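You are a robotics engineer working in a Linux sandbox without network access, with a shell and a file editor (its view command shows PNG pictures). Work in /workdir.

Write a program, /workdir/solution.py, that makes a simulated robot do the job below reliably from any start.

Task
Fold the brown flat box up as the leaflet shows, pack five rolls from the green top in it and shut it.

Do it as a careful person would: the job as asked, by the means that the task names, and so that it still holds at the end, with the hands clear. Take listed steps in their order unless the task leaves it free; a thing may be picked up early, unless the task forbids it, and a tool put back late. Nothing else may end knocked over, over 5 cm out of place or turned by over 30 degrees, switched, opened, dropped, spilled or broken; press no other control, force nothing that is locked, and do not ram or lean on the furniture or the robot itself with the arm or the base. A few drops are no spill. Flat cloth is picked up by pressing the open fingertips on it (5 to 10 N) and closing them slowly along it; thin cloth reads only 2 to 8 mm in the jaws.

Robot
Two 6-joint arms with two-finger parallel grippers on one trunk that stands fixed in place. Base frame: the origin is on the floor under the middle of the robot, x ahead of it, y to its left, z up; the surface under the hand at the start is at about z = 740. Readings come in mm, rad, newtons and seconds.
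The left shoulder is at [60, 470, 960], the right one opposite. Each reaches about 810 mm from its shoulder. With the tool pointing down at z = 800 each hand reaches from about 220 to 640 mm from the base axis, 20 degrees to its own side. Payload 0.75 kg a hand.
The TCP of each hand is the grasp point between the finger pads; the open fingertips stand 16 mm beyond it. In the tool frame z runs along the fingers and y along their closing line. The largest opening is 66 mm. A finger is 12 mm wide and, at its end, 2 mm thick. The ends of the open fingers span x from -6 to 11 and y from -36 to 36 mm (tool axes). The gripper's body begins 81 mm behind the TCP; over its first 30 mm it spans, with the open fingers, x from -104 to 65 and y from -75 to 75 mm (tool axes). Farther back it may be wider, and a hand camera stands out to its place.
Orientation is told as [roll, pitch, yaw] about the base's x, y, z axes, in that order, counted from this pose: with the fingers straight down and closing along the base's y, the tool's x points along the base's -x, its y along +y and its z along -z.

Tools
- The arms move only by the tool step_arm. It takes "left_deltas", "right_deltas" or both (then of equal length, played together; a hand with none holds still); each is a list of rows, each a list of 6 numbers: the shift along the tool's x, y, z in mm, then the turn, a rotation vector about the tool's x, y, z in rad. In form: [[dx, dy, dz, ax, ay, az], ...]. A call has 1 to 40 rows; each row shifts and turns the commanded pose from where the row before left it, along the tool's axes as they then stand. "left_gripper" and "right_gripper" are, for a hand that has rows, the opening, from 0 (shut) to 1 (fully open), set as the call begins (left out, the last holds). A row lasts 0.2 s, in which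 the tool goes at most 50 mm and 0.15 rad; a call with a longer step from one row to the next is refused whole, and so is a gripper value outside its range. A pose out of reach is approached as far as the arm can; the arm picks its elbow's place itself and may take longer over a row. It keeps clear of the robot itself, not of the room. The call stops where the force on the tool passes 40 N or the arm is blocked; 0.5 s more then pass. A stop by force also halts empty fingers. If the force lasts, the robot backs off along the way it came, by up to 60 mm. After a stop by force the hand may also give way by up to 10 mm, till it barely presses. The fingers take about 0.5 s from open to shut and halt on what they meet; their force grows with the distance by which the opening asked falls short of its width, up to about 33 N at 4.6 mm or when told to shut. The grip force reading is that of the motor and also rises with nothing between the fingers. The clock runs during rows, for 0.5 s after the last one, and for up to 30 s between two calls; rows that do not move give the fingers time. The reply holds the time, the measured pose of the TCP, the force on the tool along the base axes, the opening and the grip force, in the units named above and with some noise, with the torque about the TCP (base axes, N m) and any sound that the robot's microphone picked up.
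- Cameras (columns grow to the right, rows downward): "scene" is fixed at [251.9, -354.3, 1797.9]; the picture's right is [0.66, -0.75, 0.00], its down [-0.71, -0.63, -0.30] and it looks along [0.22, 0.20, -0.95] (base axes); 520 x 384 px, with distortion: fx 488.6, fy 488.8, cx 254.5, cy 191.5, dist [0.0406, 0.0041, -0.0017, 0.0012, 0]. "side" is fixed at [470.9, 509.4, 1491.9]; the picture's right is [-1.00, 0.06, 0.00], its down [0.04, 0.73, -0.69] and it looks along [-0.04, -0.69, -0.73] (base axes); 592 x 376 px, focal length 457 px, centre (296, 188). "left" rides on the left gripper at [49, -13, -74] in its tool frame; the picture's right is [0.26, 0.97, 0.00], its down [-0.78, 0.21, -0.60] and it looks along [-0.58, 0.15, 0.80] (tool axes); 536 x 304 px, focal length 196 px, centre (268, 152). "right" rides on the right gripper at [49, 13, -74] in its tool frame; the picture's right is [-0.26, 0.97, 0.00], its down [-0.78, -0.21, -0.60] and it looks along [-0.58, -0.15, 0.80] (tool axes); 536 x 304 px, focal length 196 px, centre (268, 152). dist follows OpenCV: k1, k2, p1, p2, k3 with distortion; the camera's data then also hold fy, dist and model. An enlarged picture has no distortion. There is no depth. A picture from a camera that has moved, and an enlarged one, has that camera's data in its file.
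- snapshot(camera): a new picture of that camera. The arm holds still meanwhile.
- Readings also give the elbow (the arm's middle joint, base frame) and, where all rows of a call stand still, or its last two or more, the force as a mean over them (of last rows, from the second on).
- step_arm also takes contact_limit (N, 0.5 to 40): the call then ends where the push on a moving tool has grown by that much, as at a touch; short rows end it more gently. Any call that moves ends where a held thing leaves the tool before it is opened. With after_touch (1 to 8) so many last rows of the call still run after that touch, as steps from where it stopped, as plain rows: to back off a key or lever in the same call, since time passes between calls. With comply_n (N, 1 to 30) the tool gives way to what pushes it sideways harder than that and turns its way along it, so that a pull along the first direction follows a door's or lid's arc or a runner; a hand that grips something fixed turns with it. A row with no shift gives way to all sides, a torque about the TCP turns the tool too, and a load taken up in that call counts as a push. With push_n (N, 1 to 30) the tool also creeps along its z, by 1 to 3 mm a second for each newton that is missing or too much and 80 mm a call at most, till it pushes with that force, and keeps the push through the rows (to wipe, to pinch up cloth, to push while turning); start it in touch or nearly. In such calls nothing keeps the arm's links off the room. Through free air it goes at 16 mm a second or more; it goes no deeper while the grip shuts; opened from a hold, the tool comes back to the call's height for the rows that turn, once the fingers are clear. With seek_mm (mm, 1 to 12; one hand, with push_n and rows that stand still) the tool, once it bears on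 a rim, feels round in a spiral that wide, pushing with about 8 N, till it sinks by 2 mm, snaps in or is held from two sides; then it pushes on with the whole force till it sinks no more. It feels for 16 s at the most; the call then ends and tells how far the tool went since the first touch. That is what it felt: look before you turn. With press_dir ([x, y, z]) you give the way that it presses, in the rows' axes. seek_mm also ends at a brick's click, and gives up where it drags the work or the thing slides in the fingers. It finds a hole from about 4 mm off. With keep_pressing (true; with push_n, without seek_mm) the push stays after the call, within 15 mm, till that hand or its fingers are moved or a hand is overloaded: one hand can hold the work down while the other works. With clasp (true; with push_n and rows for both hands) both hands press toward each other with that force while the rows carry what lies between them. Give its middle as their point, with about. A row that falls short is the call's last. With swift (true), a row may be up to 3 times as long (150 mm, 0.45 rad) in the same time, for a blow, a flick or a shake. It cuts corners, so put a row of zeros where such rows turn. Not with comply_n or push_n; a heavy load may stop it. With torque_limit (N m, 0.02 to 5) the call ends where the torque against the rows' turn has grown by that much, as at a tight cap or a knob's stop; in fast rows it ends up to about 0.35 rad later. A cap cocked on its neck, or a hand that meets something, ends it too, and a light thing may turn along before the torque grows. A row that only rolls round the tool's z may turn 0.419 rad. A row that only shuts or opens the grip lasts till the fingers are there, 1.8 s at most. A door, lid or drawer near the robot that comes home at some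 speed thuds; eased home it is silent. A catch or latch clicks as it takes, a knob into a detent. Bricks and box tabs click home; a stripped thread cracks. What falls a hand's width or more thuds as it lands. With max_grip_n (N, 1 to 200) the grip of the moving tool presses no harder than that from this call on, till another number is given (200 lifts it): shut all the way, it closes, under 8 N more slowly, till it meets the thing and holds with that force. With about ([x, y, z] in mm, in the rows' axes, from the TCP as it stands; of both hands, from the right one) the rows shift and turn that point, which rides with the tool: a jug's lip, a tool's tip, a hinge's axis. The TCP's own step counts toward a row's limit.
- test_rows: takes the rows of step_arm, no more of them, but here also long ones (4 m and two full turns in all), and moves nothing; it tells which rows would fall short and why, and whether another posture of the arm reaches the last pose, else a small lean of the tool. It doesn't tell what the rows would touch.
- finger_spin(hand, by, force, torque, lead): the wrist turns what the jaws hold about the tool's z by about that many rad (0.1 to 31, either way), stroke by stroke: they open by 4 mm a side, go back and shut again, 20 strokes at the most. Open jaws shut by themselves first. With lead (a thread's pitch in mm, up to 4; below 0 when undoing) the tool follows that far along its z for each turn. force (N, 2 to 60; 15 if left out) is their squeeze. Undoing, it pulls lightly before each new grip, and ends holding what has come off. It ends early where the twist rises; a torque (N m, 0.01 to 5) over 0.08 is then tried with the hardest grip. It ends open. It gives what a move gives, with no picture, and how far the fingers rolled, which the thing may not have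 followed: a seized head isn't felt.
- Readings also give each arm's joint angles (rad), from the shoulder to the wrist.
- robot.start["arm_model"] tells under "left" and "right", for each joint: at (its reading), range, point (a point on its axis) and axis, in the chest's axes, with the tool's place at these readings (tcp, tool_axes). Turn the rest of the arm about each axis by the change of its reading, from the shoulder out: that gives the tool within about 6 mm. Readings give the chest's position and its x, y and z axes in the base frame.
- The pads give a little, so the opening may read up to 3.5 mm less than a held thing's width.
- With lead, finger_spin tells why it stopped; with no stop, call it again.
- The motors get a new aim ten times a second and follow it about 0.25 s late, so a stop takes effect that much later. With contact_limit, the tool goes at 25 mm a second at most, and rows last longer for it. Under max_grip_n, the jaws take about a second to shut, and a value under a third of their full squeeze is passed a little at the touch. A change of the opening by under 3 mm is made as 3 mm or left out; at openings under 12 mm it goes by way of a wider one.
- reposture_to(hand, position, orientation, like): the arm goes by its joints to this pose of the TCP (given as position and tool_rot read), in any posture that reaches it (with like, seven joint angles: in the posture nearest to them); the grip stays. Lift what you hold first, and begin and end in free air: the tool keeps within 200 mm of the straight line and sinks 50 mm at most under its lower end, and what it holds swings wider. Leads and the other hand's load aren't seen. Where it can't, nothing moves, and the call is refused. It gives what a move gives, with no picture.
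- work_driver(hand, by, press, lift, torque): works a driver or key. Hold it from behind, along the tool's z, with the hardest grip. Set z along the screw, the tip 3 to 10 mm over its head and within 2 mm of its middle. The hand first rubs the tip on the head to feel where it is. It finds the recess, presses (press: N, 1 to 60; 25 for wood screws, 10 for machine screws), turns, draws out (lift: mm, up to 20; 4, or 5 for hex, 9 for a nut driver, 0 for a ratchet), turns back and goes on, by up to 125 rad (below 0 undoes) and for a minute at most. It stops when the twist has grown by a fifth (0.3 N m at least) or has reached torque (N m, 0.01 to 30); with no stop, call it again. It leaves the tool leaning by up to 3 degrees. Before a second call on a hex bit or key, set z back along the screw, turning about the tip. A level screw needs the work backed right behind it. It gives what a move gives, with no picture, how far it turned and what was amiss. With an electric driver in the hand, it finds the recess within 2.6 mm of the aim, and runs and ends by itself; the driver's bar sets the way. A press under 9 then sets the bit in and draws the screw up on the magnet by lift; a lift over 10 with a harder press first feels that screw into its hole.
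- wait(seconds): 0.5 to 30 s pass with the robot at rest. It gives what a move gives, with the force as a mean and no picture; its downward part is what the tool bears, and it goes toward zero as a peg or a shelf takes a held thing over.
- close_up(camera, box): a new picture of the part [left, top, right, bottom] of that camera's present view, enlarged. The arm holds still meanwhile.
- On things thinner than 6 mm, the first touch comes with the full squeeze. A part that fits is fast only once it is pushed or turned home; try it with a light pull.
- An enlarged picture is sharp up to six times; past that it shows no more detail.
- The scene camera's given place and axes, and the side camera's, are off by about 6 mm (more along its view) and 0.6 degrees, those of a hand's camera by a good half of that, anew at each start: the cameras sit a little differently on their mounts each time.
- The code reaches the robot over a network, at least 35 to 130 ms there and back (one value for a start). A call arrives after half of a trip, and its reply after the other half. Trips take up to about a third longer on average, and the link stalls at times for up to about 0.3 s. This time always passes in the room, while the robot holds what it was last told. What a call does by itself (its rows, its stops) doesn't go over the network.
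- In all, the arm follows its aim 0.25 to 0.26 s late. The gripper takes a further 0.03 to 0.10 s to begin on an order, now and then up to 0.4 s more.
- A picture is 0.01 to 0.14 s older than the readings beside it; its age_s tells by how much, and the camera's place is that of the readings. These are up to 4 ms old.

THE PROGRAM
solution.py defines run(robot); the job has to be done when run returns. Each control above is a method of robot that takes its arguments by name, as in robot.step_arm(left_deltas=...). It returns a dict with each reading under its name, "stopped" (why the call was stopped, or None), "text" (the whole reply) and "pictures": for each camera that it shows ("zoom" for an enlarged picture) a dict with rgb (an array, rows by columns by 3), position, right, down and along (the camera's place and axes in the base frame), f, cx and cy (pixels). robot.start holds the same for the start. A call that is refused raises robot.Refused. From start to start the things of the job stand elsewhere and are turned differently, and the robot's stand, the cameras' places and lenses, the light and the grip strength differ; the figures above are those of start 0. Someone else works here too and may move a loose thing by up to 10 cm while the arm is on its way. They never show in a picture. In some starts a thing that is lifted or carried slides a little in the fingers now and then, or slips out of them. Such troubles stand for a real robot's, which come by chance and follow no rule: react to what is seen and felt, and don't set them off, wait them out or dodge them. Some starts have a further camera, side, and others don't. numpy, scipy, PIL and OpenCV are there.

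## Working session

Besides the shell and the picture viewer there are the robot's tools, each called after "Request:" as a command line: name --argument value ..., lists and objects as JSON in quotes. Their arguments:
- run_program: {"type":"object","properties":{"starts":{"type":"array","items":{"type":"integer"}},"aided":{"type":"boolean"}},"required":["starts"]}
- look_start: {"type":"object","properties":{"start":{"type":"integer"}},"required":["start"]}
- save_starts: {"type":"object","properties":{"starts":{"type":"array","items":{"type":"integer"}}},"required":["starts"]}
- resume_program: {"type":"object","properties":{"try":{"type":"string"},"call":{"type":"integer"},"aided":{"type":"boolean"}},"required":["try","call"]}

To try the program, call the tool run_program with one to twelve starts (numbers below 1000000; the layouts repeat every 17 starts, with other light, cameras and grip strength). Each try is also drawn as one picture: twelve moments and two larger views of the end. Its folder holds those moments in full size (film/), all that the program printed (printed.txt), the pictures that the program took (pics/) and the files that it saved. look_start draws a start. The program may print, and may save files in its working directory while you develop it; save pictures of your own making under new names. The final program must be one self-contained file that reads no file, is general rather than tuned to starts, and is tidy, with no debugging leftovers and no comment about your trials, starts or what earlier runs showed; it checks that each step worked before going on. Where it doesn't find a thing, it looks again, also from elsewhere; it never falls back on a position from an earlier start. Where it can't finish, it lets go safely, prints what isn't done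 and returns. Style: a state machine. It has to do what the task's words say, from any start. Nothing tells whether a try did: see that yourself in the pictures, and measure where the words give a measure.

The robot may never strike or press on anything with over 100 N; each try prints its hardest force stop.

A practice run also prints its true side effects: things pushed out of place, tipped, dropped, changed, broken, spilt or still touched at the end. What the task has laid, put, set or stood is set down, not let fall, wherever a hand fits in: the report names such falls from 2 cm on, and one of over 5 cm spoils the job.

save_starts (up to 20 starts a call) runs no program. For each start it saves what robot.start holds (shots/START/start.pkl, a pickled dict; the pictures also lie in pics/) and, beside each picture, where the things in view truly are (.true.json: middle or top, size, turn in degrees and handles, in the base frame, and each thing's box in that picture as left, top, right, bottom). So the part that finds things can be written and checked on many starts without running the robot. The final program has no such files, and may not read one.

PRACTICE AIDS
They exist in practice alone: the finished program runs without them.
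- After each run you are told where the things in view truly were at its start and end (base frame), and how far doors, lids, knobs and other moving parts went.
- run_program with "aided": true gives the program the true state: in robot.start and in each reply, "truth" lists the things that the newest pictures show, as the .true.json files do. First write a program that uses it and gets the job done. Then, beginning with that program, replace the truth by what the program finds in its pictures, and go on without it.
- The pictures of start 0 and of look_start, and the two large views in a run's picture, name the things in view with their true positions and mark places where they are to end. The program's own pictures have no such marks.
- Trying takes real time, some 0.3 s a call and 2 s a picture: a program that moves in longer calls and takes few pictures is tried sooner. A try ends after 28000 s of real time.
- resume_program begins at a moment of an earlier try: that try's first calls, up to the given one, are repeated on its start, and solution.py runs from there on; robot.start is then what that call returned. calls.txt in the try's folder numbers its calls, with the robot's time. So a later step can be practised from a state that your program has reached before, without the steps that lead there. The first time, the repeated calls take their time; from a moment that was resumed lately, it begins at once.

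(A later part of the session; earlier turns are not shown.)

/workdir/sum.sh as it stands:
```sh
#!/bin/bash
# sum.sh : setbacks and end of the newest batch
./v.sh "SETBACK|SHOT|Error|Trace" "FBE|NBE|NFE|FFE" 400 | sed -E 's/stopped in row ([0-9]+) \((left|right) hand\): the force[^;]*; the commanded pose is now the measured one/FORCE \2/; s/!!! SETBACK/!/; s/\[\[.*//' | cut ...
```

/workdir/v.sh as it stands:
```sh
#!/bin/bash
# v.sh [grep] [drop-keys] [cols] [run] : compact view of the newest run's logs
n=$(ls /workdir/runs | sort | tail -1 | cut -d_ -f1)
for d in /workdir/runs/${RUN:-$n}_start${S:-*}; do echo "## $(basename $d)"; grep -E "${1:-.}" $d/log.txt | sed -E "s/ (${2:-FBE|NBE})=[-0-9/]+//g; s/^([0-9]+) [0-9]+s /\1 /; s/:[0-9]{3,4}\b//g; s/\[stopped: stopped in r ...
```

Request:
run_program --starts '[182,173,183,205,208,218,178,203,204,206]' --aided true

```text
start 182: the program ran to its end; ended at 1541 s after 982 calls; force stops 0; side effects: none; picture: runs/117_start182/film.png
truly, at the start (base frame, mm): brown flat box middle [404.0, -219.0, 741.0], turned 168.0 degrees; roll middle [339.0, 84.0, 750.0], turned -14.0 degrees; brown flat box inside top [404.0, -221.0, 743.0], turned 168.0 degrees; roll middle [298.0, -11.0, 750.0], turned -103.0 degrees; roll middle [433.0, 36.0, 750.0], turned 9.0 degrees; roll middle [454.0, 170.0, 750.0], turned 45.0 degrees; roll middle [556.0, 2.0, 750.0], turned 101.0 degrees; brown flat box inner wall middle [438.0, -55.0, 741.0], turned to -0.0 degrees (shut 90.0, open 0.0); brown flat box wall top middle [432.0, -84.0, 741.0], turned to -0.0 degrees (shut 90.0, open 0.0); brown flat box right side middle [274.0, -193.0, 741.0], turned to 0.0 degrees (shut 90.0, open 0.0); brown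 flat box front wall middle [426.0, -113.0, 741.0], turned to -0.0 degrees (shut 90.0, open 0.0); brown flat box right front ear middle [296.0, -87.0, 741.0], turned to -0.0 degrees (shut 90.0, open 0.0); brown flat box back wall middle [383.0, -325.0, 741.0], turned to -0.0 degrees (shut 90.0, open 0.0); brown flat box right back ear middle [253.0, -298.0, 741.0], turned to 0.0 degrees (shut 90.0, open 0.0); brown flat box left side middle [535.0, -246.0, 741.0], turned to 0.0 degrees (shut 90.0, open 0.0); brown flat box left front ear middle [556.0, -141.0, 741.0], turned to -0.0 degrees (shut 90.0, open 0.0)
truly, at the end (base frame, mm): brown flat box middle [390.0, 19.0, 741.0], turned 179.0 degrees; roll middle [435.0, -27.0, 753.0], turned -28.0 degrees; brown flat box inside top [390.0, 18.0, 743.0], turned 179.0 degrees; roll middle [388.0, 16.0, 753.0], turned 50.0 degrees; roll middle [438.0, 55.0, 753.0], turned 66.0 degrees; roll middle [340.0, 57.0, 753.0], turned -116.0 degrees; roll middle [339.0, -21.0, 753.0], turned -43.0 degrees; hinge pin middle [388.0, 572.0, 759.0], turned -90.0 degrees; hinge pin middle [426.0, 572.0, 759.0], turned -90.0 degrees; hinge pin middle [464.0, 572.0, 759.0], turned -90.0 degrees; pin rest middle [445.0, 575.0, 750.0], turned -90.0 degrees; hinge pin middle [502.0, 572.0, 759.0], turned -90.0 degrees; brown flat box wall top middle [391.0, 98.0, 796.0], turned to 73.4 degrees (shut 90.0, open 0.0); brown flat box right front ear middle [313.0, 99.0, 768.0], turned to 89.6 degrees (shut 90.0, open 0.0); brown flat box front wall middle [391.0, 101.0, 768.0], turned to 89.7 degrees (shut 90.0, open 0.0); brown flat box inner wall middle [391.0, 94.0, 770.0], turned to 105.5 degrees (shut 90.0, open 0.0)
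truly, parts that move: brown flat box inner wall turns from 90 (shut) to 0 (open) degrees: -0 at the start, -0.5 to 121.4 on the way, 105.5 at the end; brown flat box wall top turns from 90 (shut) to 0 (open) degrees: -0 at the start, -0 to 80 on the way, 73.4 at the end; brown flat box right side turns from 90 (shut) to 0 (open) degrees: 0 at the start, 0 to 139.9 on the way, 89.6 at the end; brown flat box front wall turns from 90 (shut) to 0 (open) degrees: -0 at the start, -0.2 to 91.3 on the way, 89.7 at the end; brown flat box right front ear turns from 90 (shut) to 0 (open) degrees: -0 at the start, -11.6 to 165.6 on the way, 89.6 at the end; brown flat box back wall turns from 90 (shut) to 0 (open) degrees: -0 at the start, -0.4 to 90.5 on the way, 87.7 at the end; brown flat box right back ear turns from 90 (shut) to 0 (open) degrees: 0 at the start, -11.6 to 168.8 on the way, 90 at the end; brown flat box left side turns from 90 (shut) to 0 (open) degrees: 0 at the start, 0 to 140.2 on the way, 89.5 at the end

start 173: the program ran to its end; ended at 1426 s after 938 calls; force stops 0; side effects: none; picture: runs/117_start173/film.png
truly, at the start (base frame, mm): brown flat box middle [439.0, -175.0, 741.0], turned -178.0 degrees; roll middle [385.0, 89.0, 750.0], turned -90.0 degrees; brown flat box inside top [439.0, -176.0, 743.0], turned -178.0 degrees; roll middle [476.0, 84.0, 750.0], turned 18.0 degrees; roll middle [625.0, 83.0, 750.0], turned 81.0 degrees; roll middle [556.0, 180.0, 750.0], turned 83.0 degrees; roll middle [418.0, 168.0, 750.0], turned -23.0 degrees; brown flat box right front ear middle [303.0, -71.0, 741.0], turned to -0.0 degrees (shut 90.0, open 0.0); brown flat box right side middle [306.0, -179.0, 741.0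], turned to 0.0 degrees (shut 90.0, open 0.0); brown flat box front wall middle [436.0, -66.0, 741.0], turned to -0.0 degrees (shut 90.0, open 0.0); brown flat box wall top middle [435.0, -37.0, 741.0], turned to -0.0 degrees (shut 90.0, open 0.0); brown flat box inner wall middle [434.0, -7.0, 741.0], turned to -0.0 degrees (shut 90.0, open 0.0); brown flat box right back ear middle [309.0, -286.0, 741.0], turned to 0.0 degrees (shut 90.0, open 0.0); brown flat box back wall middle [442.0, -283.0, 741.0], turned to -0.0 degrees (shut 90.0, open 0.0); brown flat box left front ear middle [568.0, -63.0, 741.0], turned to -0.0 degrees (shut 90.0, open 0.0); brown flat box left side middle [572.0, -171.0, 741.0], turned to 0.0 degrees (shut 90.0, open 0.0)
truly, at the end (base frame, mm): brown flat box middle [399.0, 26.0, 741.0], turned -180.0 degrees; roll middle [351.0, -18.0, 753.0], turned -149.0 degrees; brown flat box inside top [399.0, 24.0, 743.0], turned -180.0 degrees; roll middle [350.0, 62.0, 753.0], turned -9.0 degrees; roll middle [446.0, 65.0, 753.0], turned 33.0 degrees; roll middle [446.0, -18.0, 753.0], turned 6.0 degrees; roll middle [398.0, 22.0, 753.0], turned 110.0 degrees; hinge pin middle [439.0, 622.0, 759.0], turned -90.0 degrees; hinge pin middle [477.0, 622.0, 759.0], turned -90.0 degrees; hinge pin middle [515.0, 622.0, 759.0], turned -90.0 degrees; pin rest middle [495.0, 625.0, 750.0], turned -90.0 degrees; brown flat box wall top middle [399.0, 104.0, 795.0], turned to 81.9 degrees (shut 90.0, open 0.0); hinge pin middle [553.0, 622.0, 759.0], turned -90.0 degrees; brown flat box right front ear middle [321.0, 104.0, 768.0], turned to 89.6 degrees (shut 90.0, open 0.0); brown flat box front wall middle [399.0, 108.0, 768.0], turned to 89.5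 degrees (shut 90.0, open 0.0); brown flat box inner wall middle [399.0, 101.0, 769.0], turned to 97.3 degrees (shut 90.0, open 0.0)
truly, parts that move: brown flat box right front ear turns from 90 (shut) to 0 (open) degrees: -0 at the start, -9.4 to 167.5 on the way, 89.6 at the end; brown flat box right side turns from 90 (shut) to 0 (open) degrees: 0 at the start, 0 to 139.2 on the way, 89.5 at the end; brown flat box front wall turns from 90 (shut) to 0 (open) degrees: -0 at the start, -0.5 to 90.7 on the way, 89.5 at the end; brown flat box wall top turns from 90 (shut) to 0 (open) degrees: -0 at the start, -0.1 to 98.6 on the way, 81.9 at the end; brown flat box inner wall turns from 90 (shut) to 0 (open) degrees: -0 at the start, -1.3 to 108.5 on the way, 97.3 at the end; brown flat box right back ear turns from 90 (shut) to 0 (open) degrees: 0 at the start, -9.4 to 167.3 on the way, 89.5 at the end; brown flat box back wall turns from 90 (shut) to 0 (open) degrees: -0 at the start, -0.3 to 90.5 on the way, 88.1 at the end; brown flat box left front ear turns from 90 (shut) to 0 (open) degrees: -0 at the start, -8.5 to 171.9 on the way, 89.6 at the end

start 183: the program ran to its end; ended at 1390 s after 877 calls; force stops 0; side effects: none; picture: runs/117_start183/film.png
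truly, at the start (base frame, mm): brown flat box middle [479.0, -197.0, 741.0], turned 167.0 degrees; roll middle [503.0, 82.0, 750.0], turned 87.0 degrees; brown flat box inside top [478.0, -199.0, 743.0], turned 167.0 degrees; roll middle [321.0, 63.0, 750.0], turned -100.0 degrees; roll middle [521.0, 210.0, 750.0], turned 50.0 degrees; roll middle [374.0, 165.0, 750.0], turned -63.0 degrees; roll middle [406.0, 54.0, 750.0], turned 21.0 degrees; brown flat box right front ear middle [372.0, -63.0, 741.0], turned to -0.0 degrees (shut 90.0, open 0.0); brown flat box right side middle [349.0, -168.0, 741.0], turned to 0.0 degrees (shut 90.0, open 0.0); brown flat box inner wall middle [515.0, -34.0, 741.0], turned to -0.0 degrees (shut 90.0, open 0.0); brown flat box wall top middle [509.0, -62.0, 741.0], turned to -0.0 degrees (shut 90.0, open 0.0); brown flat box right back ear middle [325.0, -273.0, 741.0], turned to 0.0 degrees (shut 90.0, open 0.0); brown flat box front wall middle [502.0, -92.0, 741.0], turned to -0.0 degrees (shut 90.0, open 0.0); brown flat box back wall middle [455.0, -303.0, 741.0], turned to -0.0 degrees (shut 90.0, open 0.0); brown flat box right lid wing middle [312.0, -380.0, 741.0], turned to 0.0 degrees (shut 90.0, open 0.0)
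truly, at the end (base frame, mm): brown flat box middle [401.0, 66.0, 741.0], turned -180.0 degrees; roll middle [402.0, 63.0, 753.0], turned -25.0 degrees; brown flat box inside top [401.0, 64.0, 743.0], turned -180.0 degrees; roll middle [451.0, 20.0, 753.0], turned 39.0 degrees; roll middle [355.0, 100.0, 753.0], turned -131.0 degrees; roll middle [448.0, 105.0, 753.0], turned -15.0 degrees; roll middle [355.0, 22.0, 753.0], turned -8.0 degrees; hinge pin middle [426.0, 622.0, 759.0], turned -90.0 degrees; hinge pin middle [464.0, 622.0, 759.0], turned -90.0 degrees; pin rest middle [445.0, 625.0, 750.0], turned -90.0 degrees; brown flat box wall top middle [400.0, 144.0, 795.0], turned to 80.3 degrees (shut 90.0, open 0.0); hinge pin middle [502.0, 622.0, 759.0], turned -90.0 degrees; brown flat box front wall middle [400.0, 148.0, 768.0], turned to 89.5 degrees (shut 90.0, open 0.0); brown flat box inner wall middle [400.0, 141.0, 770.0], turned to 98.9 degrees (shut 90.0, open 0.0); brown flat box lid flap middle [400.0, 136.0, 768.0], turned to 85.8 degrees (shut 90.0, open 0.0); brown flat box left front ear middle [478.0, 145.0, 768.0], turned to 89.6 degrees (shut 90.0, open 0.0)
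truly, parts that move: brown flat box right front ear turns from 90 (shut) to 0 (open) degrees: -0 at the start, -6.9 to 163.9 on the way, 89.6 at the end; brown flat box right side turns from 90 (shut) to 0 (open) degrees: 0 at the start, 0 to 137.9 on the way, 89.5 at the end; brown flat box inner wall turns from 90 (shut) to 0 (open) degrees: -0 at the start, -1.3 to 110.4 on the way, 98.9 at the end; brown flat box wall top turns from 90 (shut) to 0 (open) degrees: -0 at the start, -0.1 to 98.5 on the way, 80.3 at the end; brown flat box right back ear turns from 90 (shut) to 0 (open) degrees: 0 at the start, -6.8 to 170.6 on the way, 89.6 at the end; brown flat box front wall turns from 90 (shut) to 0 (open) degrees: -0 at the start, -0.2 to 90.6 on the way, 89.5 at the end; brown flat box back wall turns from 90 (shut) to 0 (open) degrees: -0 at the start, -0.3 to 90.5 on the way, 87.4 at the end; brown flat box right lid wing turns from 90 (shut) to 0 (open) degrees: 0 at the start, 0 to 165.7 on the way, 90.5 at the end

start 205: the program ran to its end; ended at 7382 s after 6446 calls; force stops 0; side effects: none; picture: runs/117_start205/film.png
truly, at the start (base frame, mm): brown flat box middle [531.0, -317.0, 741.0], turned 179.0 degrees; roll middle [351.0, 13.0, 750.0], turned -102.0 degrees; brown flat box inside top [531.0, -319.0, 743.0], turned 179.0 degrees; roll middle [556.0, 134.0, 750.0], turned 54.0 degrees; roll middle [578.0, -17.0, 750.0], turned 122.0 degrees; roll middle [490.0, -44.0, 750.0], turned -22.0 degrees; roll middle [433.0, 121.0, 750.0], turned -58.0 degrees; brown flat box right front ear middle [401.0, -207.0, 741.0], turned to -0.0 degrees (shut 90.0, open 0.0); brown flat box right side middle [398.0,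 -314.0, 741.0], turned to 0.0 degrees (shut 90.0, open 0.0); brown flat box front wall middle [534.0, -209.0, 741.0], turned to -0.0 degrees (shut 90.0, open 0.0); brown flat box wall top middle [534.0, -179.0, 741.0], turned to -0.0 degrees (shut 90.0, open 0.0); brown flat box right back ear middle [396.0, -422.0, 741.0], turned to 0.0 degrees (shut 90.0, open 0.0); brown flat box inner wall middle [535.0, -150.0, 741.0], turned to -0.0 degrees (shut 90.0, open 0.0); brown flat box back wall middle [529.0, -425.0, 741.0], turned to -0.0 degrees (shut 90.0, open 0.0); brown flat box left front ear middle [667.0, -212.0, 741.0], turned to -0.0 degrees (shut 90.0, open 0.0); brown flat box left side middle [665.0, -320.0, 741.0], turned to 0.0 degrees (shut 90.0, open 0.0)
truly, at the end (base frame, mm): brown flat box middle [404.0, 67.0, 741.0], turned -178.0 degrees; roll middle [405.0, 64.0, 753.0], turned 88.0 degrees; brown flat box inside top [404.0, 65.0, 743.0], turned -178.0 degrees; roll middle [355.0, 102.0, 753.0], turned -102.0 degrees; roll middle [358.0, 20.0, 753.0], turned -132.0 degrees; roll middle [454.0, 24.0, 753.0], turned 104.0 degrees; roll middle [453.0, 107.0, 753.0], turned 15.0 degrees; hinge pin middle [439.0, 572.0, 759.0], turned -90.0 degrees; hinge pin middle [477.0, 572.0, 759.0], turned -90.0 degrees; hinge pin middle [515.0, 572.0, 759.0], turned -90.0 degrees; pin rest middle [495.0, 575.0, 750.0], turned -90.0 degrees; brown flat box wall top middle [402.0, 145.0, 795.0], turned to 83.5 degrees (shut 90.0, open 0.0); brown flat box right front ear middle [325.0, 143.0, 768.0], turned to 89.6 degrees (shut 90.0, open 0.0); hinge pin middle [553.0, 572.0, 759.0], turned -90.0 degrees; brown flat box front wall middle [402.0, 149.0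, 768.0], turned to 89.5 degrees (shut 90.0, open 0.0); brown flat box inner wall middle [402.0, 142.0, 769.0], turned to 95.7 degrees (shut 90.0, open 0.0)
truly, parts that move: brown flat box right front ear turns from 90 (shut) to 0 (open) degrees: -0 at the start, -11.6 to 167.3 on the way, 89.6 at the end; brown flat box right side turns from 90 (shut) to 0 (open) degrees: 0 at the start, 0 to 140.2 on the way, 89.7 at the end; brown flat box front wall turns from 90 (shut) to 0 (open) degrees: -0 at the start, -0.6 to 92.5 on the way, 89.5 at the end; brown flat box wall top turns from 90 (shut) to 0 (open) degrees: -0 at the start, -0.1 to 98.6 on the way, 83.5 at the end; brown flat box right back ear turns from 90 (shut) to 0 (open) degrees: 0 at the start, -11.5 to 167.1 on the way, 89.7 at the end; brown flat box inner wall turns from 90 (shut) to 0 (open) degrees: -0 at the start, -0.1 to 109 on the way, 95.7 at the end; brown flat box back wall turns from 90 (shut) to 0 (open) degrees: -0 at the start, -0.4 to 90.5 on the way, 87.8 at the end; brown flat box left front ear turns from 90 (shut) to 0 (open) degrees: -0 at the start, -9.2 to 169.5 on the way, 89.6 at the end

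start 208: the program ran to its end; ended at 1452 s after 913 calls; force stops 2, the hardest at 45 N; side effects: none; picture: runs/117_start208/film.png
truly, at the start (base frame, mm): brown flat box middle [448.0, -245.0, 741.0], turned -153.0 degrees; roll middle [291.0, 26.0, 750.0], turned -94.0 degrees; brown flat box inside top [449.0, -246.0, 743.0], turned -153.0 degrees; roll middle [322.0, 142.0, 750.0], turned -15.0 degrees; roll middle [461.0, 38.0, 750.0], turned -16.0 degrees; roll middle [487.0, 123.0, 750.0], turned 118.0 degrees; roll middle [460.0, 256.0, 750.0], turned 69.0 degrees; brown flat box wall top middle [385.0, -122.0, 741.0], turned to -0.0 degrees (shut 90.0, open 0.0); brown flat box inner wall middle [372.0, -96.0, 741.0], turned to -0.0 degrees (shut 90.0, open 0.0); brown flat box front wall middle [399.0, -148.0, 741.0], turned to -0.0 degrees (shut 90.0, open 0.0); brown flat box right front ear middle [281.0, -210.0, 741.0], turned to -0.0 degrees (shut 90.0, open 0.0); brown flat box right side middle [330.0, -306.0, 741.0], turned to 0.0 degrees (shut 90.0, open 0.0); brown flat box left front ear middle [517.0, -88.0, 741.0], turned to -0.0 degrees (shut 90.0, open 0.0); brown flat box left side middle [567.0, -184.0, 741.0], turned to 0.0 degrees (shut 90.0, open 0.0); brown flat box right back ear middle [379.0, -401.0, 741.0], turned to 0.0 degrees (shut 90.0, open 0.0); brown flat box back wall middle [498.0, -341.0, 741.0], turned to -0.0 degrees (shut 90.0, open 0.0)
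truly, at the end (base frame, mm): brown flat box middle [407.0, 51.0, 741.0], turned -180.0 degrees; roll middle [456.0, 85.0, 753.0], turned -53.0 degrees; brown flat box inside top [407.0, 49.0, 743.0], turned -180.0 degrees; roll middle [456.0, 6.0, 753.0], turned 64.0 degrees; roll middle [358.0, 7.0, 753.0], turned 23.0 degrees; roll middle [404.0, 49.0, 753.0], turned -32.0 degrees; hinge pin middle [389.0, 672.0, 759.0], turned -90.0 degrees; hinge pin middle [427.0, 672.0, 759.0], turned -90.0 degrees; brown flat box wall top middle [406.0, 130.0, 795.0], turned to 81.3 degrees (shut 90.0, open 0.0); hinge pin middle [465.0, 672.0, 759.0], turned -90.0 degrees; brown flat box right front ear middle [329.0, 129.0, 768.0], turned to 89.6 degrees (shut 90.0, open 0.0); pin rest middle [445.0, 675.0, 750.0], turned -90.0 degrees; brown flat box front wall middle [406.0, 133.0, 768.0], turned to 89.5 degrees (shut 90.0, open 0.0); brown flat box inner wall middle [407.0, 126.0, 769.0], turned to 97.8 degrees (shut 90.0, open 0.0); hinge pin middle [503.0, 672.0, 759.0], turned -90.0 degrees; brown flat box lid flap middle [407.0, 121.0, 769.0], turned to 86.6 degrees (shut 90.0, open 0.0)
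truly, parts that move: brown flat box wall top turns from 90 (shut) to 0 (open) degrees: -0 at the start, -0.2 to 98.5 on the way, 81.3 at the end; brown flat box inner wall turns from 90 (shut) to 0 (open) degrees: -0 at the start, -1.6 to 108.5 on the way, 97.8 at the end; brown flat box front wall turns from 90 (shut) to 0 (open) degrees: -0 at the start, -0.9 to 91.3 on the way, 89.5 at the end; brown flat box right front ear turns from 90 (shut) to 0 (open) degrees: -0 at the start, -10.8 to 165.2 on the way, 89.6 at the end; brown flat box right side turns from 90 (shut) to 0 (open) degrees: 0 at the start, 0 to 140.4 on the way, 89.5 at the end; brown flat box left front ear turns from 90 (shut) to 0 (open) degrees: -0 at the start, -7.5 to 172 on the way, 89.6 at the end; brown flat box left side turns from 90 (shut) to 0 (open) degrees: 0 at the start, 0 to 138.2 on the way, 88.9 at the end; brown flat box right back ear turns from 90 (shut) to 0 (open) degrees: 0 at the start, -10.7 to 167.9 on the way, 89.5 at the end

start 218: the program ran to its end; ended at 1291 s after 834 calls; force stops 0; side effects: none; picture: runs/117_start218/film.png
truly, at the start (base frame, mm): brown flat box middle [433.0, -153.0, 741.0], turned 178.0 degrees; roll middle [395.0, 122.0, 750.0], turned -10.0 degrees; brown flat box inside top [433.0, -155.0, 743.0], turned 178.0 degrees; roll middle [313.0, 135.0, 750.0], turned -79.0 degrees; roll middle [551.0, 142.0, 750.0], turned 119.0 degrees; roll middle [476.0, 227.0, 750.0], turned 94.0 degrees; roll middle [361.0, 245.0, 750.0], turned -70.0 degrees; brown flat box right side middle [300.0, -148.0, 741.0], turned to 0.0 degrees (shut 90.0, open 0.0); brown flat box right front ear middle [305.0, -40.0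, 741.0], turned to -0.0 degrees (shut 90.0, open 0.0); brown flat box front wall middle [438.0, -45.0, 741.0], turned to -0.0 degrees (shut 90.0, open 0.0); brown flat box right back ear middle [296.0, -255.0, 741.0], turned to 0.0 degrees (shut 90.0, open 0.0); brown flat box wall top middle [439.0, -15.0, 741.0], turned to -0.0 degrees (shut 90.0, open 0.0); brown flat box back wall middle [429.0, -261.0, 741.0], turned to -0.0 degrees (shut 90.0, open 0.0); brown flat box inner wall middle [440.0, 14.0, 741.0], turned to -0.0 degrees (shut 90.0, open 0.0); brown flat box left side middle [566.0, -158.0, 741.0], turned to 0.0 degrees (shut 90.0, open 0.0); brown flat box right lid wing middle [302.0, -363.0, 741.0], turned to 0.0 degrees (shut 90.0, open 0.0)
truly, at the end (base frame, mm): brown flat box middle [401.0, 54.0, 741.0], turned -179.0 degrees; brown flat box inside top [401.0, 52.0, 743.0], turned -179.0 degrees; roll middle [448.0, 8.0, 753.0], turned -121.0 degrees; roll middle [350.0, 89.0, 753.0], turned -61.0 degrees; roll middle [354.0, 7.0, 753.0], turned 43.0 degrees; roll middle [398.0, 49.0, 753.0], turned -34.0 degrees; hinge pin middle [388.0, 672.0, 759.0], turned -90.0 degrees; hinge pin middle [426.0, 672.0, 759.0], turned -90.0 degrees; brown flat box wall top middle [399.0, 133.0, 795.0], turned to 82.4 degrees (shut 90.0, open 0.0); hinge pin middle [464.0, 672.0, 759.0], turned -90.0 degrees; brown flat box right front ear middle [322.0, 131.0, 768.0], turned to 89.6 degrees (shut 90.0, open 0.0); pin rest middle [445.0, 675.0, 750.0], turned -90.0 degrees; brown flat box front wall middle [399.0, 136.0, 768.0], turned to 89.5 degrees (shut 90.0, open 0.0); brown flat box inner wall middle [399.0, 129.0, 769.0], turned to 96.7 degrees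 (shut 90.0, open 0.0); hinge pin middle [502.0, 672.0, 759.0], turned -90.0 degrees; brown flat box lid flap middle [399.0, 124.0, 767.0], turned to 85.6 degrees (shut 90.0, open 0.0)
truly, parts that move: brown flat box right side turns from 90 (shut) to 0 (open) degrees: 0 at the start, 0 to 139.2 on the way, 89.6 at the end; brown flat box right front ear turns from 90 (shut) to 0 (open) degrees: -0 at the start, -9.3 to 167.5 on the way, 89.6 at the end; brown flat box front wall turns from 90 (shut) to 0 (open) degrees: -0 at the start, -0.2 to 91.8 on the way, 89.5 at the end; brown flat box right back ear turns from 90 (shut) to 0 (open) degrees: 0 at the start, -9.3 to 168.7 on the way, 89.4 at the end; brown flat box wall top turns from 90 (shut) to 0 (open) degrees: -0 at the start, -0.1 to 98.4 on the way, 82.4 at the end; brown flat box back wall turns from 90 (shut) to 0 (open) degrees: -0 at the start, -0.4 to 90.5 on the way, 87.5 at the end; brown flat box inner wall turns from 90 (shut) to 0 (open) degrees: -0 at the start, -1.3 to 111.1 on the way, 96.7 at the end; brown flat box left side turns from 90 (shut) to 0 (open) degrees: 0 at the start, 0 to 139.6 on the way, 88.9 at the end

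start 178: the program ran to its end; ended at 1404 s after 876 calls; force stops 0; side effects: none; picture: runs/117_start178/film.png
truly, at the start (base frame, mm): brown flat box middle [388.0, -252.0, 741.0], turned -178.0 degrees; roll middle [541.0, 21.0, 750.0], turned 78.0 degrees; brown flat box inside top [388.0, -254.0, 743.0], turned -178.0 degrees; roll middle [358.0, 151.0, 750.0], turned -65.0 degrees; roll middle [452.0, 35.0, 750.0], turned -12.0 degrees; roll middle [493.0, 163.0, 750.0], turned 92.0 degrees; roll middle [309.0, 36.0, 750.0], turned -82.0 degrees; brown flat box front wall middle [384.0, -144.0, 741.0], turned to -0.0 degrees (shut 90.0, open 0.0); brown flat box right front ear middle [251.0, -149.0, 741.0], turned to -0.0 degrees (shut 90.0, open 0.0); brown flat box wall top middle [383.0, -114.0, 741.0], turned to -0.0 degrees (shut 90.0, open 0.0); brown flat box inner wall middle [382.0, -85.0, 741.0], turned to -0.0 degrees (shut 90.0, open 0.0); brown flat box right side middle [255.0, -257.0, 741.0], turned to 0.0 degrees (shut 90.0, open 0.0); brown flat box left front ear middle [517.0, -140.0, 741.0], turned to -0.0 degrees (shut 90.0, open 0.0); brown flat box back wall middle [392.0, -360.0, 741.0], turned to -0.0 degrees (shut 90.0, open 0.0); brown flat box left side middle [521.0, -247.0, 741.0], turned to 0.0 degrees (shut 90.0, open 0.0); brown flat box right back ear middle [259.0, -364.0, 741.0], turned to 0.0 degrees (shut 90.0, open 0.0)
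truly, at the end (base frame, mm): brown flat box middle [396.0, 64.0, 741.0], turned 179.0 degrees; roll middle [348.0, 100.0, 753.0], turned 40.0 degrees; brown flat box inside top [396.0, 62.0, 743.0], turned 179.0 degrees; roll middle [446.0, 100.0, 753.0], turned -110.0 degrees; roll middle [350.0, 20.0, 753.0], turned -112.0 degrees; roll middle [442.0, 19.0, 753.0], turned -10.0 degrees; roll middle [393.0, 61.0, 753.0], turned 120.0 degrees; brown flat box wall top middle [397.0, 142.0, 795.0], turned to 82.2 degrees (shut 90.0, open 0.0); brown flat box right front ear middle [320.0, 143.0, 768.0], turned to 89.6 degrees (shut 90.0, open 0.0); brown flat box front wall middle [397.0, 146.0, 768.0], turned to 89.5 degrees (shut 90.0, open 0.0); brown flat box inner wall middle [397.0, 139.0, 769.0], turned to 96.9 degrees (shut 90.0, open 0.0); brown flat box lid flap middle [397.0, 134.0, 768.0], turned to 85.9 degrees (shut 90.0, open 0.0); brown flat box left front ear middle [474.0, 142.0, 768.0], turned to 89.6 degrees (shut 90.0, open 0.0); brown flat box right side middle [290.0, 65.0, 768.0], turned to 89.6 degrees (shut 90.0, open 0.0); brown flat box right lid wing middle [295.0, 61.0, 772.0], turned to 92.5 degrees (shut 90.0, open 0.0); brown flat box lid middle [396.0, 57.0, 792.0], turned to 93.9 degrees (shut 90.0, open 0.0)
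truly, parts that move: brown flat box front wall turns from 90 (shut) to 0 (open) degrees: -0 at the start, -1.3 to 91.9 on the way, 89.5 at the end; brown flat box right front ear turns from 90 (shut) to 0 (open) degrees: -0 at the start, -15.6 to 166.3 on the way, 89.6 at the end; brown flat box wall top turns from 90 (shut) to 0 (open) degrees: -0 at the start, -0 to 98.2 on the way, 82.2 at the end; brown flat box inner wall turns from 90 (shut) to 0 (open) degrees: -0 at the start, -1.3 to 110.8 on the way, 96.9 at the end; brown flat box right side turns from 90 (shut) to 0 (open) degrees: 0 at the start, 0 to 142 on the way, 89.6 at the end; brown flat box left front ear turns from 90 (shut) to 0 (open) degrees: -0 at the start, -10.9 to 172 on the way, 89.6 at the end; brown flat box back wall turns from 90 (shut) to 0 (open) degrees: -0 at the start, -0.2 to 90.5 on the way, 87.2 at the end; brown flat box left side turns from 90 (shut) to 0 (open) degrees: 0 at the start, 0 to 139.7 on the way, 89 at the end

start 203: the program ran to its end; ended at 1378 s after 870 calls; force stops 0; side effects: none; picture: runs/117_start203/film.png
truly, at the start (base frame, mm): brown flat box middle [516.0, -298.0, 741.0], turned 171.0 degrees; roll middle [463.0, 67.0, 750.0], turned 26.0 degrees; brown flat box inside top [516.0, -299.0, 743.0], turned 171.0 degrees; roll middle [454.0, -17.0, 750.0], turned 19.0 degrees; roll middle [366.0, -48.0, 750.0], turned -107.0 degrees; roll middle [370.0, 103.0, 750.0], turned -11.0 degrees; roll middle [561.0, 12.0, 750.0], turned 140.0 degrees; brown flat box right front ear middle [402.0, -171.0, 741.0], turned to -0.0 degrees (shut 90.0, open 0.0); brown flat box right side middle [385.0, -277.0, 741.0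], turned to 0.0 degrees (shut 90.0, open 0.0); brown flat box right back ear middle [368.0, -383.0, 741.0], turned to 0.0 degrees (shut 90.0, open 0.0); brown flat box front wall middle [533.0, -191.0, 741.0], turned to -0.0 degrees (shut 90.0, open 0.0); brown flat box wall top middle [538.0, -161.0, 741.0], turned to -0.0 degrees (shut 90.0, open 0.0); brown flat box inner wall middle [543.0, -132.0, 741.0], turned to -0.0 degrees (shut 90.0, open 0.0); brown flat box back wall middle [499.0, -405.0, 741.0], turned to -0.0 degrees (shut 90.0, open 0.0); brown flat box right lid wing middle [362.0, -490.0, 741.0], turned to 0.0 degrees (shut 90.0, open 0.0); brown flat box left front ear middle [665.0, -212.0, 741.0], turned to -0.0 degrees (shut 90.0, open 0.0)
truly, at the end (base frame, mm): brown flat box middle [396.0, 61.0, 741.0], turned 180.0 degrees; roll middle [349.0, 96.0, 753.0], turned -48.0 degrees; brown flat box inside top [396.0, 59.0, 743.0], turned 180.0 degrees; roll middle [445.0, 15.0, 753.0], turned -19.0 degrees; roll middle [349.0, 15.0, 753.0], turned 79.0 degrees; roll middle [446.0, 96.0, 753.0], turned -20.0 degrees; roll middle [395.0, 56.0, 753.0], turned -50.0 degrees; hinge pin middle [438.0, 572.0, 759.0], turned -90.0 degrees; hinge pin middle [476.0, 572.0, 759.0], turned -90.0 degrees; hinge pin middle [514.0, 572.0, 759.0], turned -90.0 degrees; pin rest middle [495.0, 575.0, 750.0], turned -90.0 degrees; brown flat box wall top middle [397.0, 139.0, 795.0], turned to 81.0 degrees (shut 90.0, open 0.0); brown flat box right front ear middle [319.0, 140.0, 768.0], turned to 89.6 degrees (shut 90.0, open 0.0); hinge pin middle [552.0, 572.0, 759.0], turned -90.0 degrees; brown flat box front wall middle [397.0, 143.0, 768.0], turned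 to 89.5 degrees (shut 90.0, open 0.0); brown flat box inner wall middle [397.0, 135.0, 770.0], turned to 98.1 degrees (shut 90.0, open 0.0)
truly, parts that move: brown flat box right front ear turns from 90 (shut) to 0 (open) degrees: -0 at the start, -16.7 to 170.1 on the way, 89.6 at the end; brown flat box right side turns from 90 (shut) to 0 (open) degrees: 0 at the start, 0 to 142.4 on the way, 89.5 at the end; brown flat box right back ear turns from 90 (shut) to 0 (open) degrees: 0 at the start, -16.7 to 166.6 on the way, 89.4 at the end; brown flat box front wall turns from 90 (shut) to 0 (open) degrees: -0 at the start, -1.3 to 91.1 on the way, 89.5 at the end; brown flat box wall top turns from 90 (shut) to 0 (open) degrees: -0 at the start, -0 to 98.5 on the way, 81 at the end; brown flat box inner wall turns from 90 (shut) to 0 (open) degrees: -0 at the start, -0.4 to 111 on the way, 98.1 at the end; brown flat box back wall turns from 90 (shut) to 0 (open) degrees: -0 at the start, -0.4 to 90.5 on the way, 87.1 at the end; brown flat box right lid wing turns from 90 (shut) to 0 (open) degrees: 0 at the start, 0 to 165.8 on the way, 94 at the end

start 204: the program ran to its end; ended at 1387 s after 917 calls; force stops 0; side effects: none; picture: runs/117_start204/film.png
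truly, at the start (base frame, mm): brown flat box middle [449.0, -232.0, 741.0], turned -158.0 degrees; roll middle [477.0, 123.0, 750.0], turned 84.0 degrees; brown flat box inside top [450.0, -234.0, 743.0], turned -158.0 degrees; roll middle [327.0, 9.0, 750.0], turned -101.0 degrees; roll middle [566.0, 121.0, 750.0], turned 94.0 degrees; roll middle [440.0, 27.0, 750.0], turned 35.0 degrees; roll middle [355.0, 140.0, 750.0], turned -27.0 degrees; brown flat box front wall middle [409.0, -132.0, 741.0], turned to -0.0 degrees (shut 90.0, open 0.0); brown flat box wall top middle [398.0, -104.0, 741.0], turned to -0.0 degrees (shut 90.0, open 0.0); brown flat box right front ear middle [285.0, -182.0, 741.0], turned to -0.0 degrees (shut 90.0, open 0.0); brown flat box inner wall middle [387.0, -77.0, 741.0], turned to -0.0 degrees (shut 90.0, open 0.0); brown flat box right side middle [325.0, -282.0, 741.0], turned to 0.0 degrees (shut 90.0, open 0.0); brown flat box left front ear middle [532.0, -83.0, 741.0], turned to -0.0 degrees (shut 90.0, open 0.0); brown flat box back wall middle [489.0, -333.0, 741.0], turned to -0.0 degrees (shut 90.0, open 0.0); brown flat box left side middle [573.0, -183.0, 741.0], turned to 0.0 degrees (shut 90.0, open 0.0); brown flat box right back ear middle [365.0, -381.0, 741.0], turned to 0.0 degrees (shut 90.0, open 0.0)
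truly, at the end (base frame, mm): brown flat box middle [405.0, 61.0, 741.0], turned -180.0 degrees; roll middle [453.0, 101.0, 753.0], turned -67.0 degrees; brown flat box inside top [405.0, 60.0, 743.0], turned -180.0 degrees; roll middle [356.0, 17.0, 753.0], turned 33.0 degrees; roll middle [452.0, 16.0, 753.0], turned 39.0 degrees; roll middle [356.0, 97.0, 753.0], turned -3.0 degrees; roll middle [401.0, 57.0, 753.0], turned -47.0 degrees; hinge pin middle [388.0, 572.0, 759.0], turned -90.0 degrees; hinge pin middle [426.0, 572.0, 759.0], turned -90.0 degrees; hinge pin middle [464.0, 572.0, 759.0], turned -90.0 degrees; pin rest middle [445.0, 575.0, 750.0], turned -90.0 degrees; hinge pin middle [502.0, 572.0, 759.0], turned -90.0 degrees; brown flat box wall top middle [404.0, 140.0, 795.0], turned to 80.8 degrees (shut 90.0, open 0.0); brown flat box right front ear middle [327.0, 139.0, 768.0], turned to 89.6 degrees (shut 90.0, open 0.0); brown flat box front wall middle [404.0, 143.0, 768.0], turned to 89.5 degrees (shut 90.0, open 0.0); brown flat box inner wall middle [404.0, 136.0, 770.0], turned to 98.4 degrees (shut 90.0, open 0.0)
truly, parts that move: brown flat box front wall turns from 90 (shut) to 0 (open) degrees: -0 at the start, -0.3 to 91.1 on the way, 89.5 at the end; brown flat box wall top turns from 90 (shut) to 0 (open) degrees: -0 at the start, -0.1 to 98.1 on the way, 80.8 at the end; brown flat box right front ear turns from 90 (shut) to 0 (open) degrees: -0 at the start, -4 to 167 on the way, 89.6 at the end; brown flat box inner wall turns from 90 (shut) to 0 (open) degrees: -0 at the start, -1.5 to 109.2 on the way, 98.4 at the end; brown flat box right side turns from 90 (shut) to 0 (open) degrees: 0 at the start, 0 to 137.7 on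 the way, 89.5 at the end; brown flat box left front ear turns from 90 (shut) to 0 (open) degrees: -0 at the start, -8.9 to 169.2 on the way, 89.6 at the end; brown flat box back wall turns from 90 (shut) to 0 (open) degrees: -0 at the start, -0.5 to 90.5 on the way, 87.7 at the end; brown flat box left side turns from 90 (shut) to 0 (open) degrees: 0 at the start, 0 to 138.8 on the way, 89.5 at the end

start 206: the program ran to its end; ended at 1319 s after 868 calls; force stops 0; side effects: none; picture: runs/117_start206/film.png
truly, at the start (base frame, mm): brown flat box middle [435.0, -249.0, 741.0], turned 179.0 degrees; roll middle [347.0, 76.0, 750.0], turned -33.0 degrees; brown flat box inside top [435.0, -250.0, 743.0], turned 179.0 degrees; roll middle [310.0, -24.0, 750.0], turned -65.0 degrees; roll middle [440.0, -20.0, 750.0], turned 10.0 degrees; roll middle [447.0, 82.0, 750.0], turned 29.0 degrees; roll middle [556.0, 22.0, 750.0], turned 82.0 degrees; brown flat box front wall middle [437.0, -140.0, 741.0], turned to -0.0 degrees (shut 90.0, open 0.0); brown flat box right front ear middle [304.0, -139.0, 741.0], turned to -0.0 degrees (shut 90.0, open 0.0); brown flat box wall top middle [438.0, -110.0, 741.0], turned to -0.0 degrees (shut 90.0, open 0.0); brown flat box right side middle [302.0, -246.0, 741.0], turned to 0.0 degrees (shut 90.0, open 0.0); brown flat box inner wall middle [438.0, -81.0, 741.0], turned to -0.0 degrees (shut 90.0, open 0.0); brown flat box back wall middle [433.0, -357.0, 741.0], turned to -0.0 degrees (shut 90.0, open 0.0); brown flat box right back ear middle [300.0, -354.0, 741.0], turned to 0.0 degrees (shut 90.0, open 0.0); brown flat box left front ear middle [570.0, -143.0, 741.0], turned to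 -0.0 degrees (shut 90.0, open 0.0); brown flat box left side middle [569.0, -251.0, 741.0], turned to 0.0 degrees (shut 90.0, open 0.0)
truly, at the end (base frame, mm): brown flat box middle [407.0, 62.0, 741.0], turned -179.0 degrees; roll middle [410.0, 59.0, 753.0], turned 69.0 degrees; brown flat box inside top [407.0, 60.0, 743.0], turned -179.0 degrees; roll middle [359.0, 18.0, 753.0], turned -65.0 degrees; roll middle [454.0, 19.0, 753.0], turned 50.0 degrees; roll middle [454.0, 101.0, 753.0], turned -27.0 degrees; roll middle [358.0, 97.0, 753.0], turned -89.0 degrees; hinge pin middle [388.0, 522.0, 759.0], turned -90.0 degrees; pin rest middle [445.0, 525.0, 750.0], turned -90.0 degrees; brown flat box wall top middle [406.0, 141.0, 795.0], turned to 81.9 degrees (shut 90.0, open 0.0); brown flat box right front ear middle [329.0, 140.0, 768.0], turned to 89.6 degrees (shut 90.0, open 0.0); brown flat box front wall middle [406.0, 144.0, 768.0], turned to 89.5 degrees (shut 90.0, open 0.0); brown flat box inner wall middle [406.0, 137.0, 769.0], turned to 97.3 degrees (shut 90.0, open 0.0); brown flat box lid flap middle [406.0, 132.0, 768.0], turned to 85.8 degrees (shut 90.0, open 0.0); brown flat box left front ear middle [484.0, 141.0, 768.0], turned to 89.6 degrees (shut 90.0, open 0.0); brown flat box right side middle [300.0, 61.0, 768.0], turned to 89.6 degrees (shut 90.0, open 0.0)
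truly, parts that move: brown flat box front wall turns from 90 (shut) to 0 (open) degrees: -0 at the start, -0.4 to 90.5 on the way, 89.5 at the end; brown flat box right front ear turns from 90 (shut) to 0 (open) degrees: -0 at the start, -13.3 to 167.4 on the way, 89.6 at the end; brown flat box wall top turns from 90 (shut) to 0 (open) degrees: -0 at the start, -0.1 to 98.1 on the way, 81.9 at the end; brown flat box right side turns from 90 (shut) to 0 (open) degrees: 0 at the start, 0 to 141.1 on the way, 89.6 at the end; brown flat box inner wall turns from 90 (shut) to 0 (open) degrees: -0 at the start, -1.3 to 109.6 on the way, 97.3 at the end; brown flat box back wall turns from 90 (shut) to 0 (open) degrees: -0 at the start, -0.4 to 90.5 on the way, 87.4 at the end; brown flat box right back ear turns from 90 (shut) to 0 (open) degrees: 0 at the start, -13.3 to 169 on the way, 89.5 at the end; brown flat box left front ear turns from 90 (shut) to 0 (open) degrees: -0 at the start, -13.6 to 170.3 on the way, 89.6 at the end
```

```bash
cd /workdir; ./sum.sh; python3 lip2.py '117_start182' '117_start173' '117_start183' | cut -c1-200; grep -E "MARK" runs/117_start205/log.txt | awk '{print $3}' | tr '\n' ' '
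```

```text
## 117_start173
SHOT end front=90 inner=97 rim=82 box 399 26 0 
## 117_start178
SHOT end front=90 inner=97 lid=94 NS=90 NW=92 rim=82 tuck=86 box 396 64 -1 
## 117_start182
! lid_flaps the box does not look as expected observe <- look_from <- measure_flap <- fold_flap <- lid_flaps
! pack a roll is not where it was carry <- pack
SHOT end front=90 inner=106 rim=73 box 390 19 -1 
## 117_start183
! pack a roll is not where it was carry <- pack
SHOT end front=90 inner=99 rim=80 tuck=86 box 401 66 0 
## 117_start203
SHOT end front=90 inner=98 rim=81 box 396 61 0 
## 117_start204
SHOT end front=90 inner=98 rim=81 box 405 61 0 
## 117_start205
SHOT end front=90 inner=96 rim=84 box 404 67 2 
## 117_start206
SHOT end front=90 inner=97 NS=90 rim=82 tuck=86 box 407 62 1 
## 117_start208
! clear stopped in row 4 (left hand): the held thing left the tool; the commanded pose is now the measured one send <- move <- travel <- carry <- shift_roll <- put_rolls_
! lid_flaps FORCE right send <- move <- land <- fold_flap <- lid_flaps
! lid_flaps FORCE right send <- move <- land <- fold_flap <- lid_flaps
SHOT end front=90 inner=98 rim=81 box 407 51 0 
## 117_start218
SHOT end front=90 inner=97 rim=82 box 401 54 1 
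117_start182 
    D F-1 | L13/66 L20/66 [w66 g6 F18 i0 r0 y+0] [w64 g9 F12 i10 r10 y-3] -> i0 r1 f0 
    D F-1 | L12/65 L20/65 [w64 g7 F20 i0 r1 y-1] [w63 g9 F12 i10 r10 y-4] [w60 g7 F15 i15 r21 y-9] [w58 g9 F29 i24 r28 y-11] -> i6 r8 f0 
    D F-1 | L15/66 L22/66 [w66 g7 F18 i7 r10 y-3] [w64 g8 F12 i15 r19 y-5] [w60 g6 F16 i22 r26 y-11] [w56 g8 F29 i37 r29 y-15] [w64 g1 F7 i14 r11 y-24] -> i14 r11 f0
117_start173 
    D F-2 | L13/66 L16/66 [w66 g7 F14 i0 r0 y-1] [w59 g0 F13 i0 r0 y-4] -> i0 r0 f0 
    D F-3 | L12/66 L14/66 [w65 g7 F15 i0 r0 y+0] [w64 g8 F13 i10 r10 y-2] -> i0 r1 f0 
    D F-2 | L12/65 L15/65 [w65 g7 F13 i0 r0 y+0] [w63 g8 F13 i10 r11 y-3] [w61 g6 F15 i15 r22 y-7] [w57 g6 F28 i15 r36 y-12] -> i-1 r13 f0 
    D F-2 | L14/64 L20/64 [w64 g6 F19 i0 r14 y-1] [w61 g7 F11 i6 r25 y-3] [w58 g4 F14 i12 r35 y-9] [w55 g7 F26 i14 r47 y-12] -> i-1 r22 f0
117_start183 
    D F-2 | L12/66 [w66 g9 F10 i0 r0 y-1] [w64 g6 F13 i10 r10 y-6] [w62 g7 F16 i15 r22 y-10] [w60 g8 F32 i15 r38 y-12] -> i-1 r14 f0 
    D F-0 | L12/65 L24/65 [w65 g9 F23 i0 r15 y-2] [w63 g9 F13 i6 r26 y-5] [w61 g6 F16 i11 r36 y-9] [w58 g9 F29 i14 r50 y-12] [w64 g1 F10 i0 r21 y-24] -> i0 r21 f0
survey.0 clear.16 near_side.100 far_side.179 lip.279 back_ears.316 front_ears.361 front_wall.399 lip_over.408 lock.448 lid_flaps.463 to_rolls.6285 back_wall.6296 pack.6314 shut.6397 check.6432 
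```

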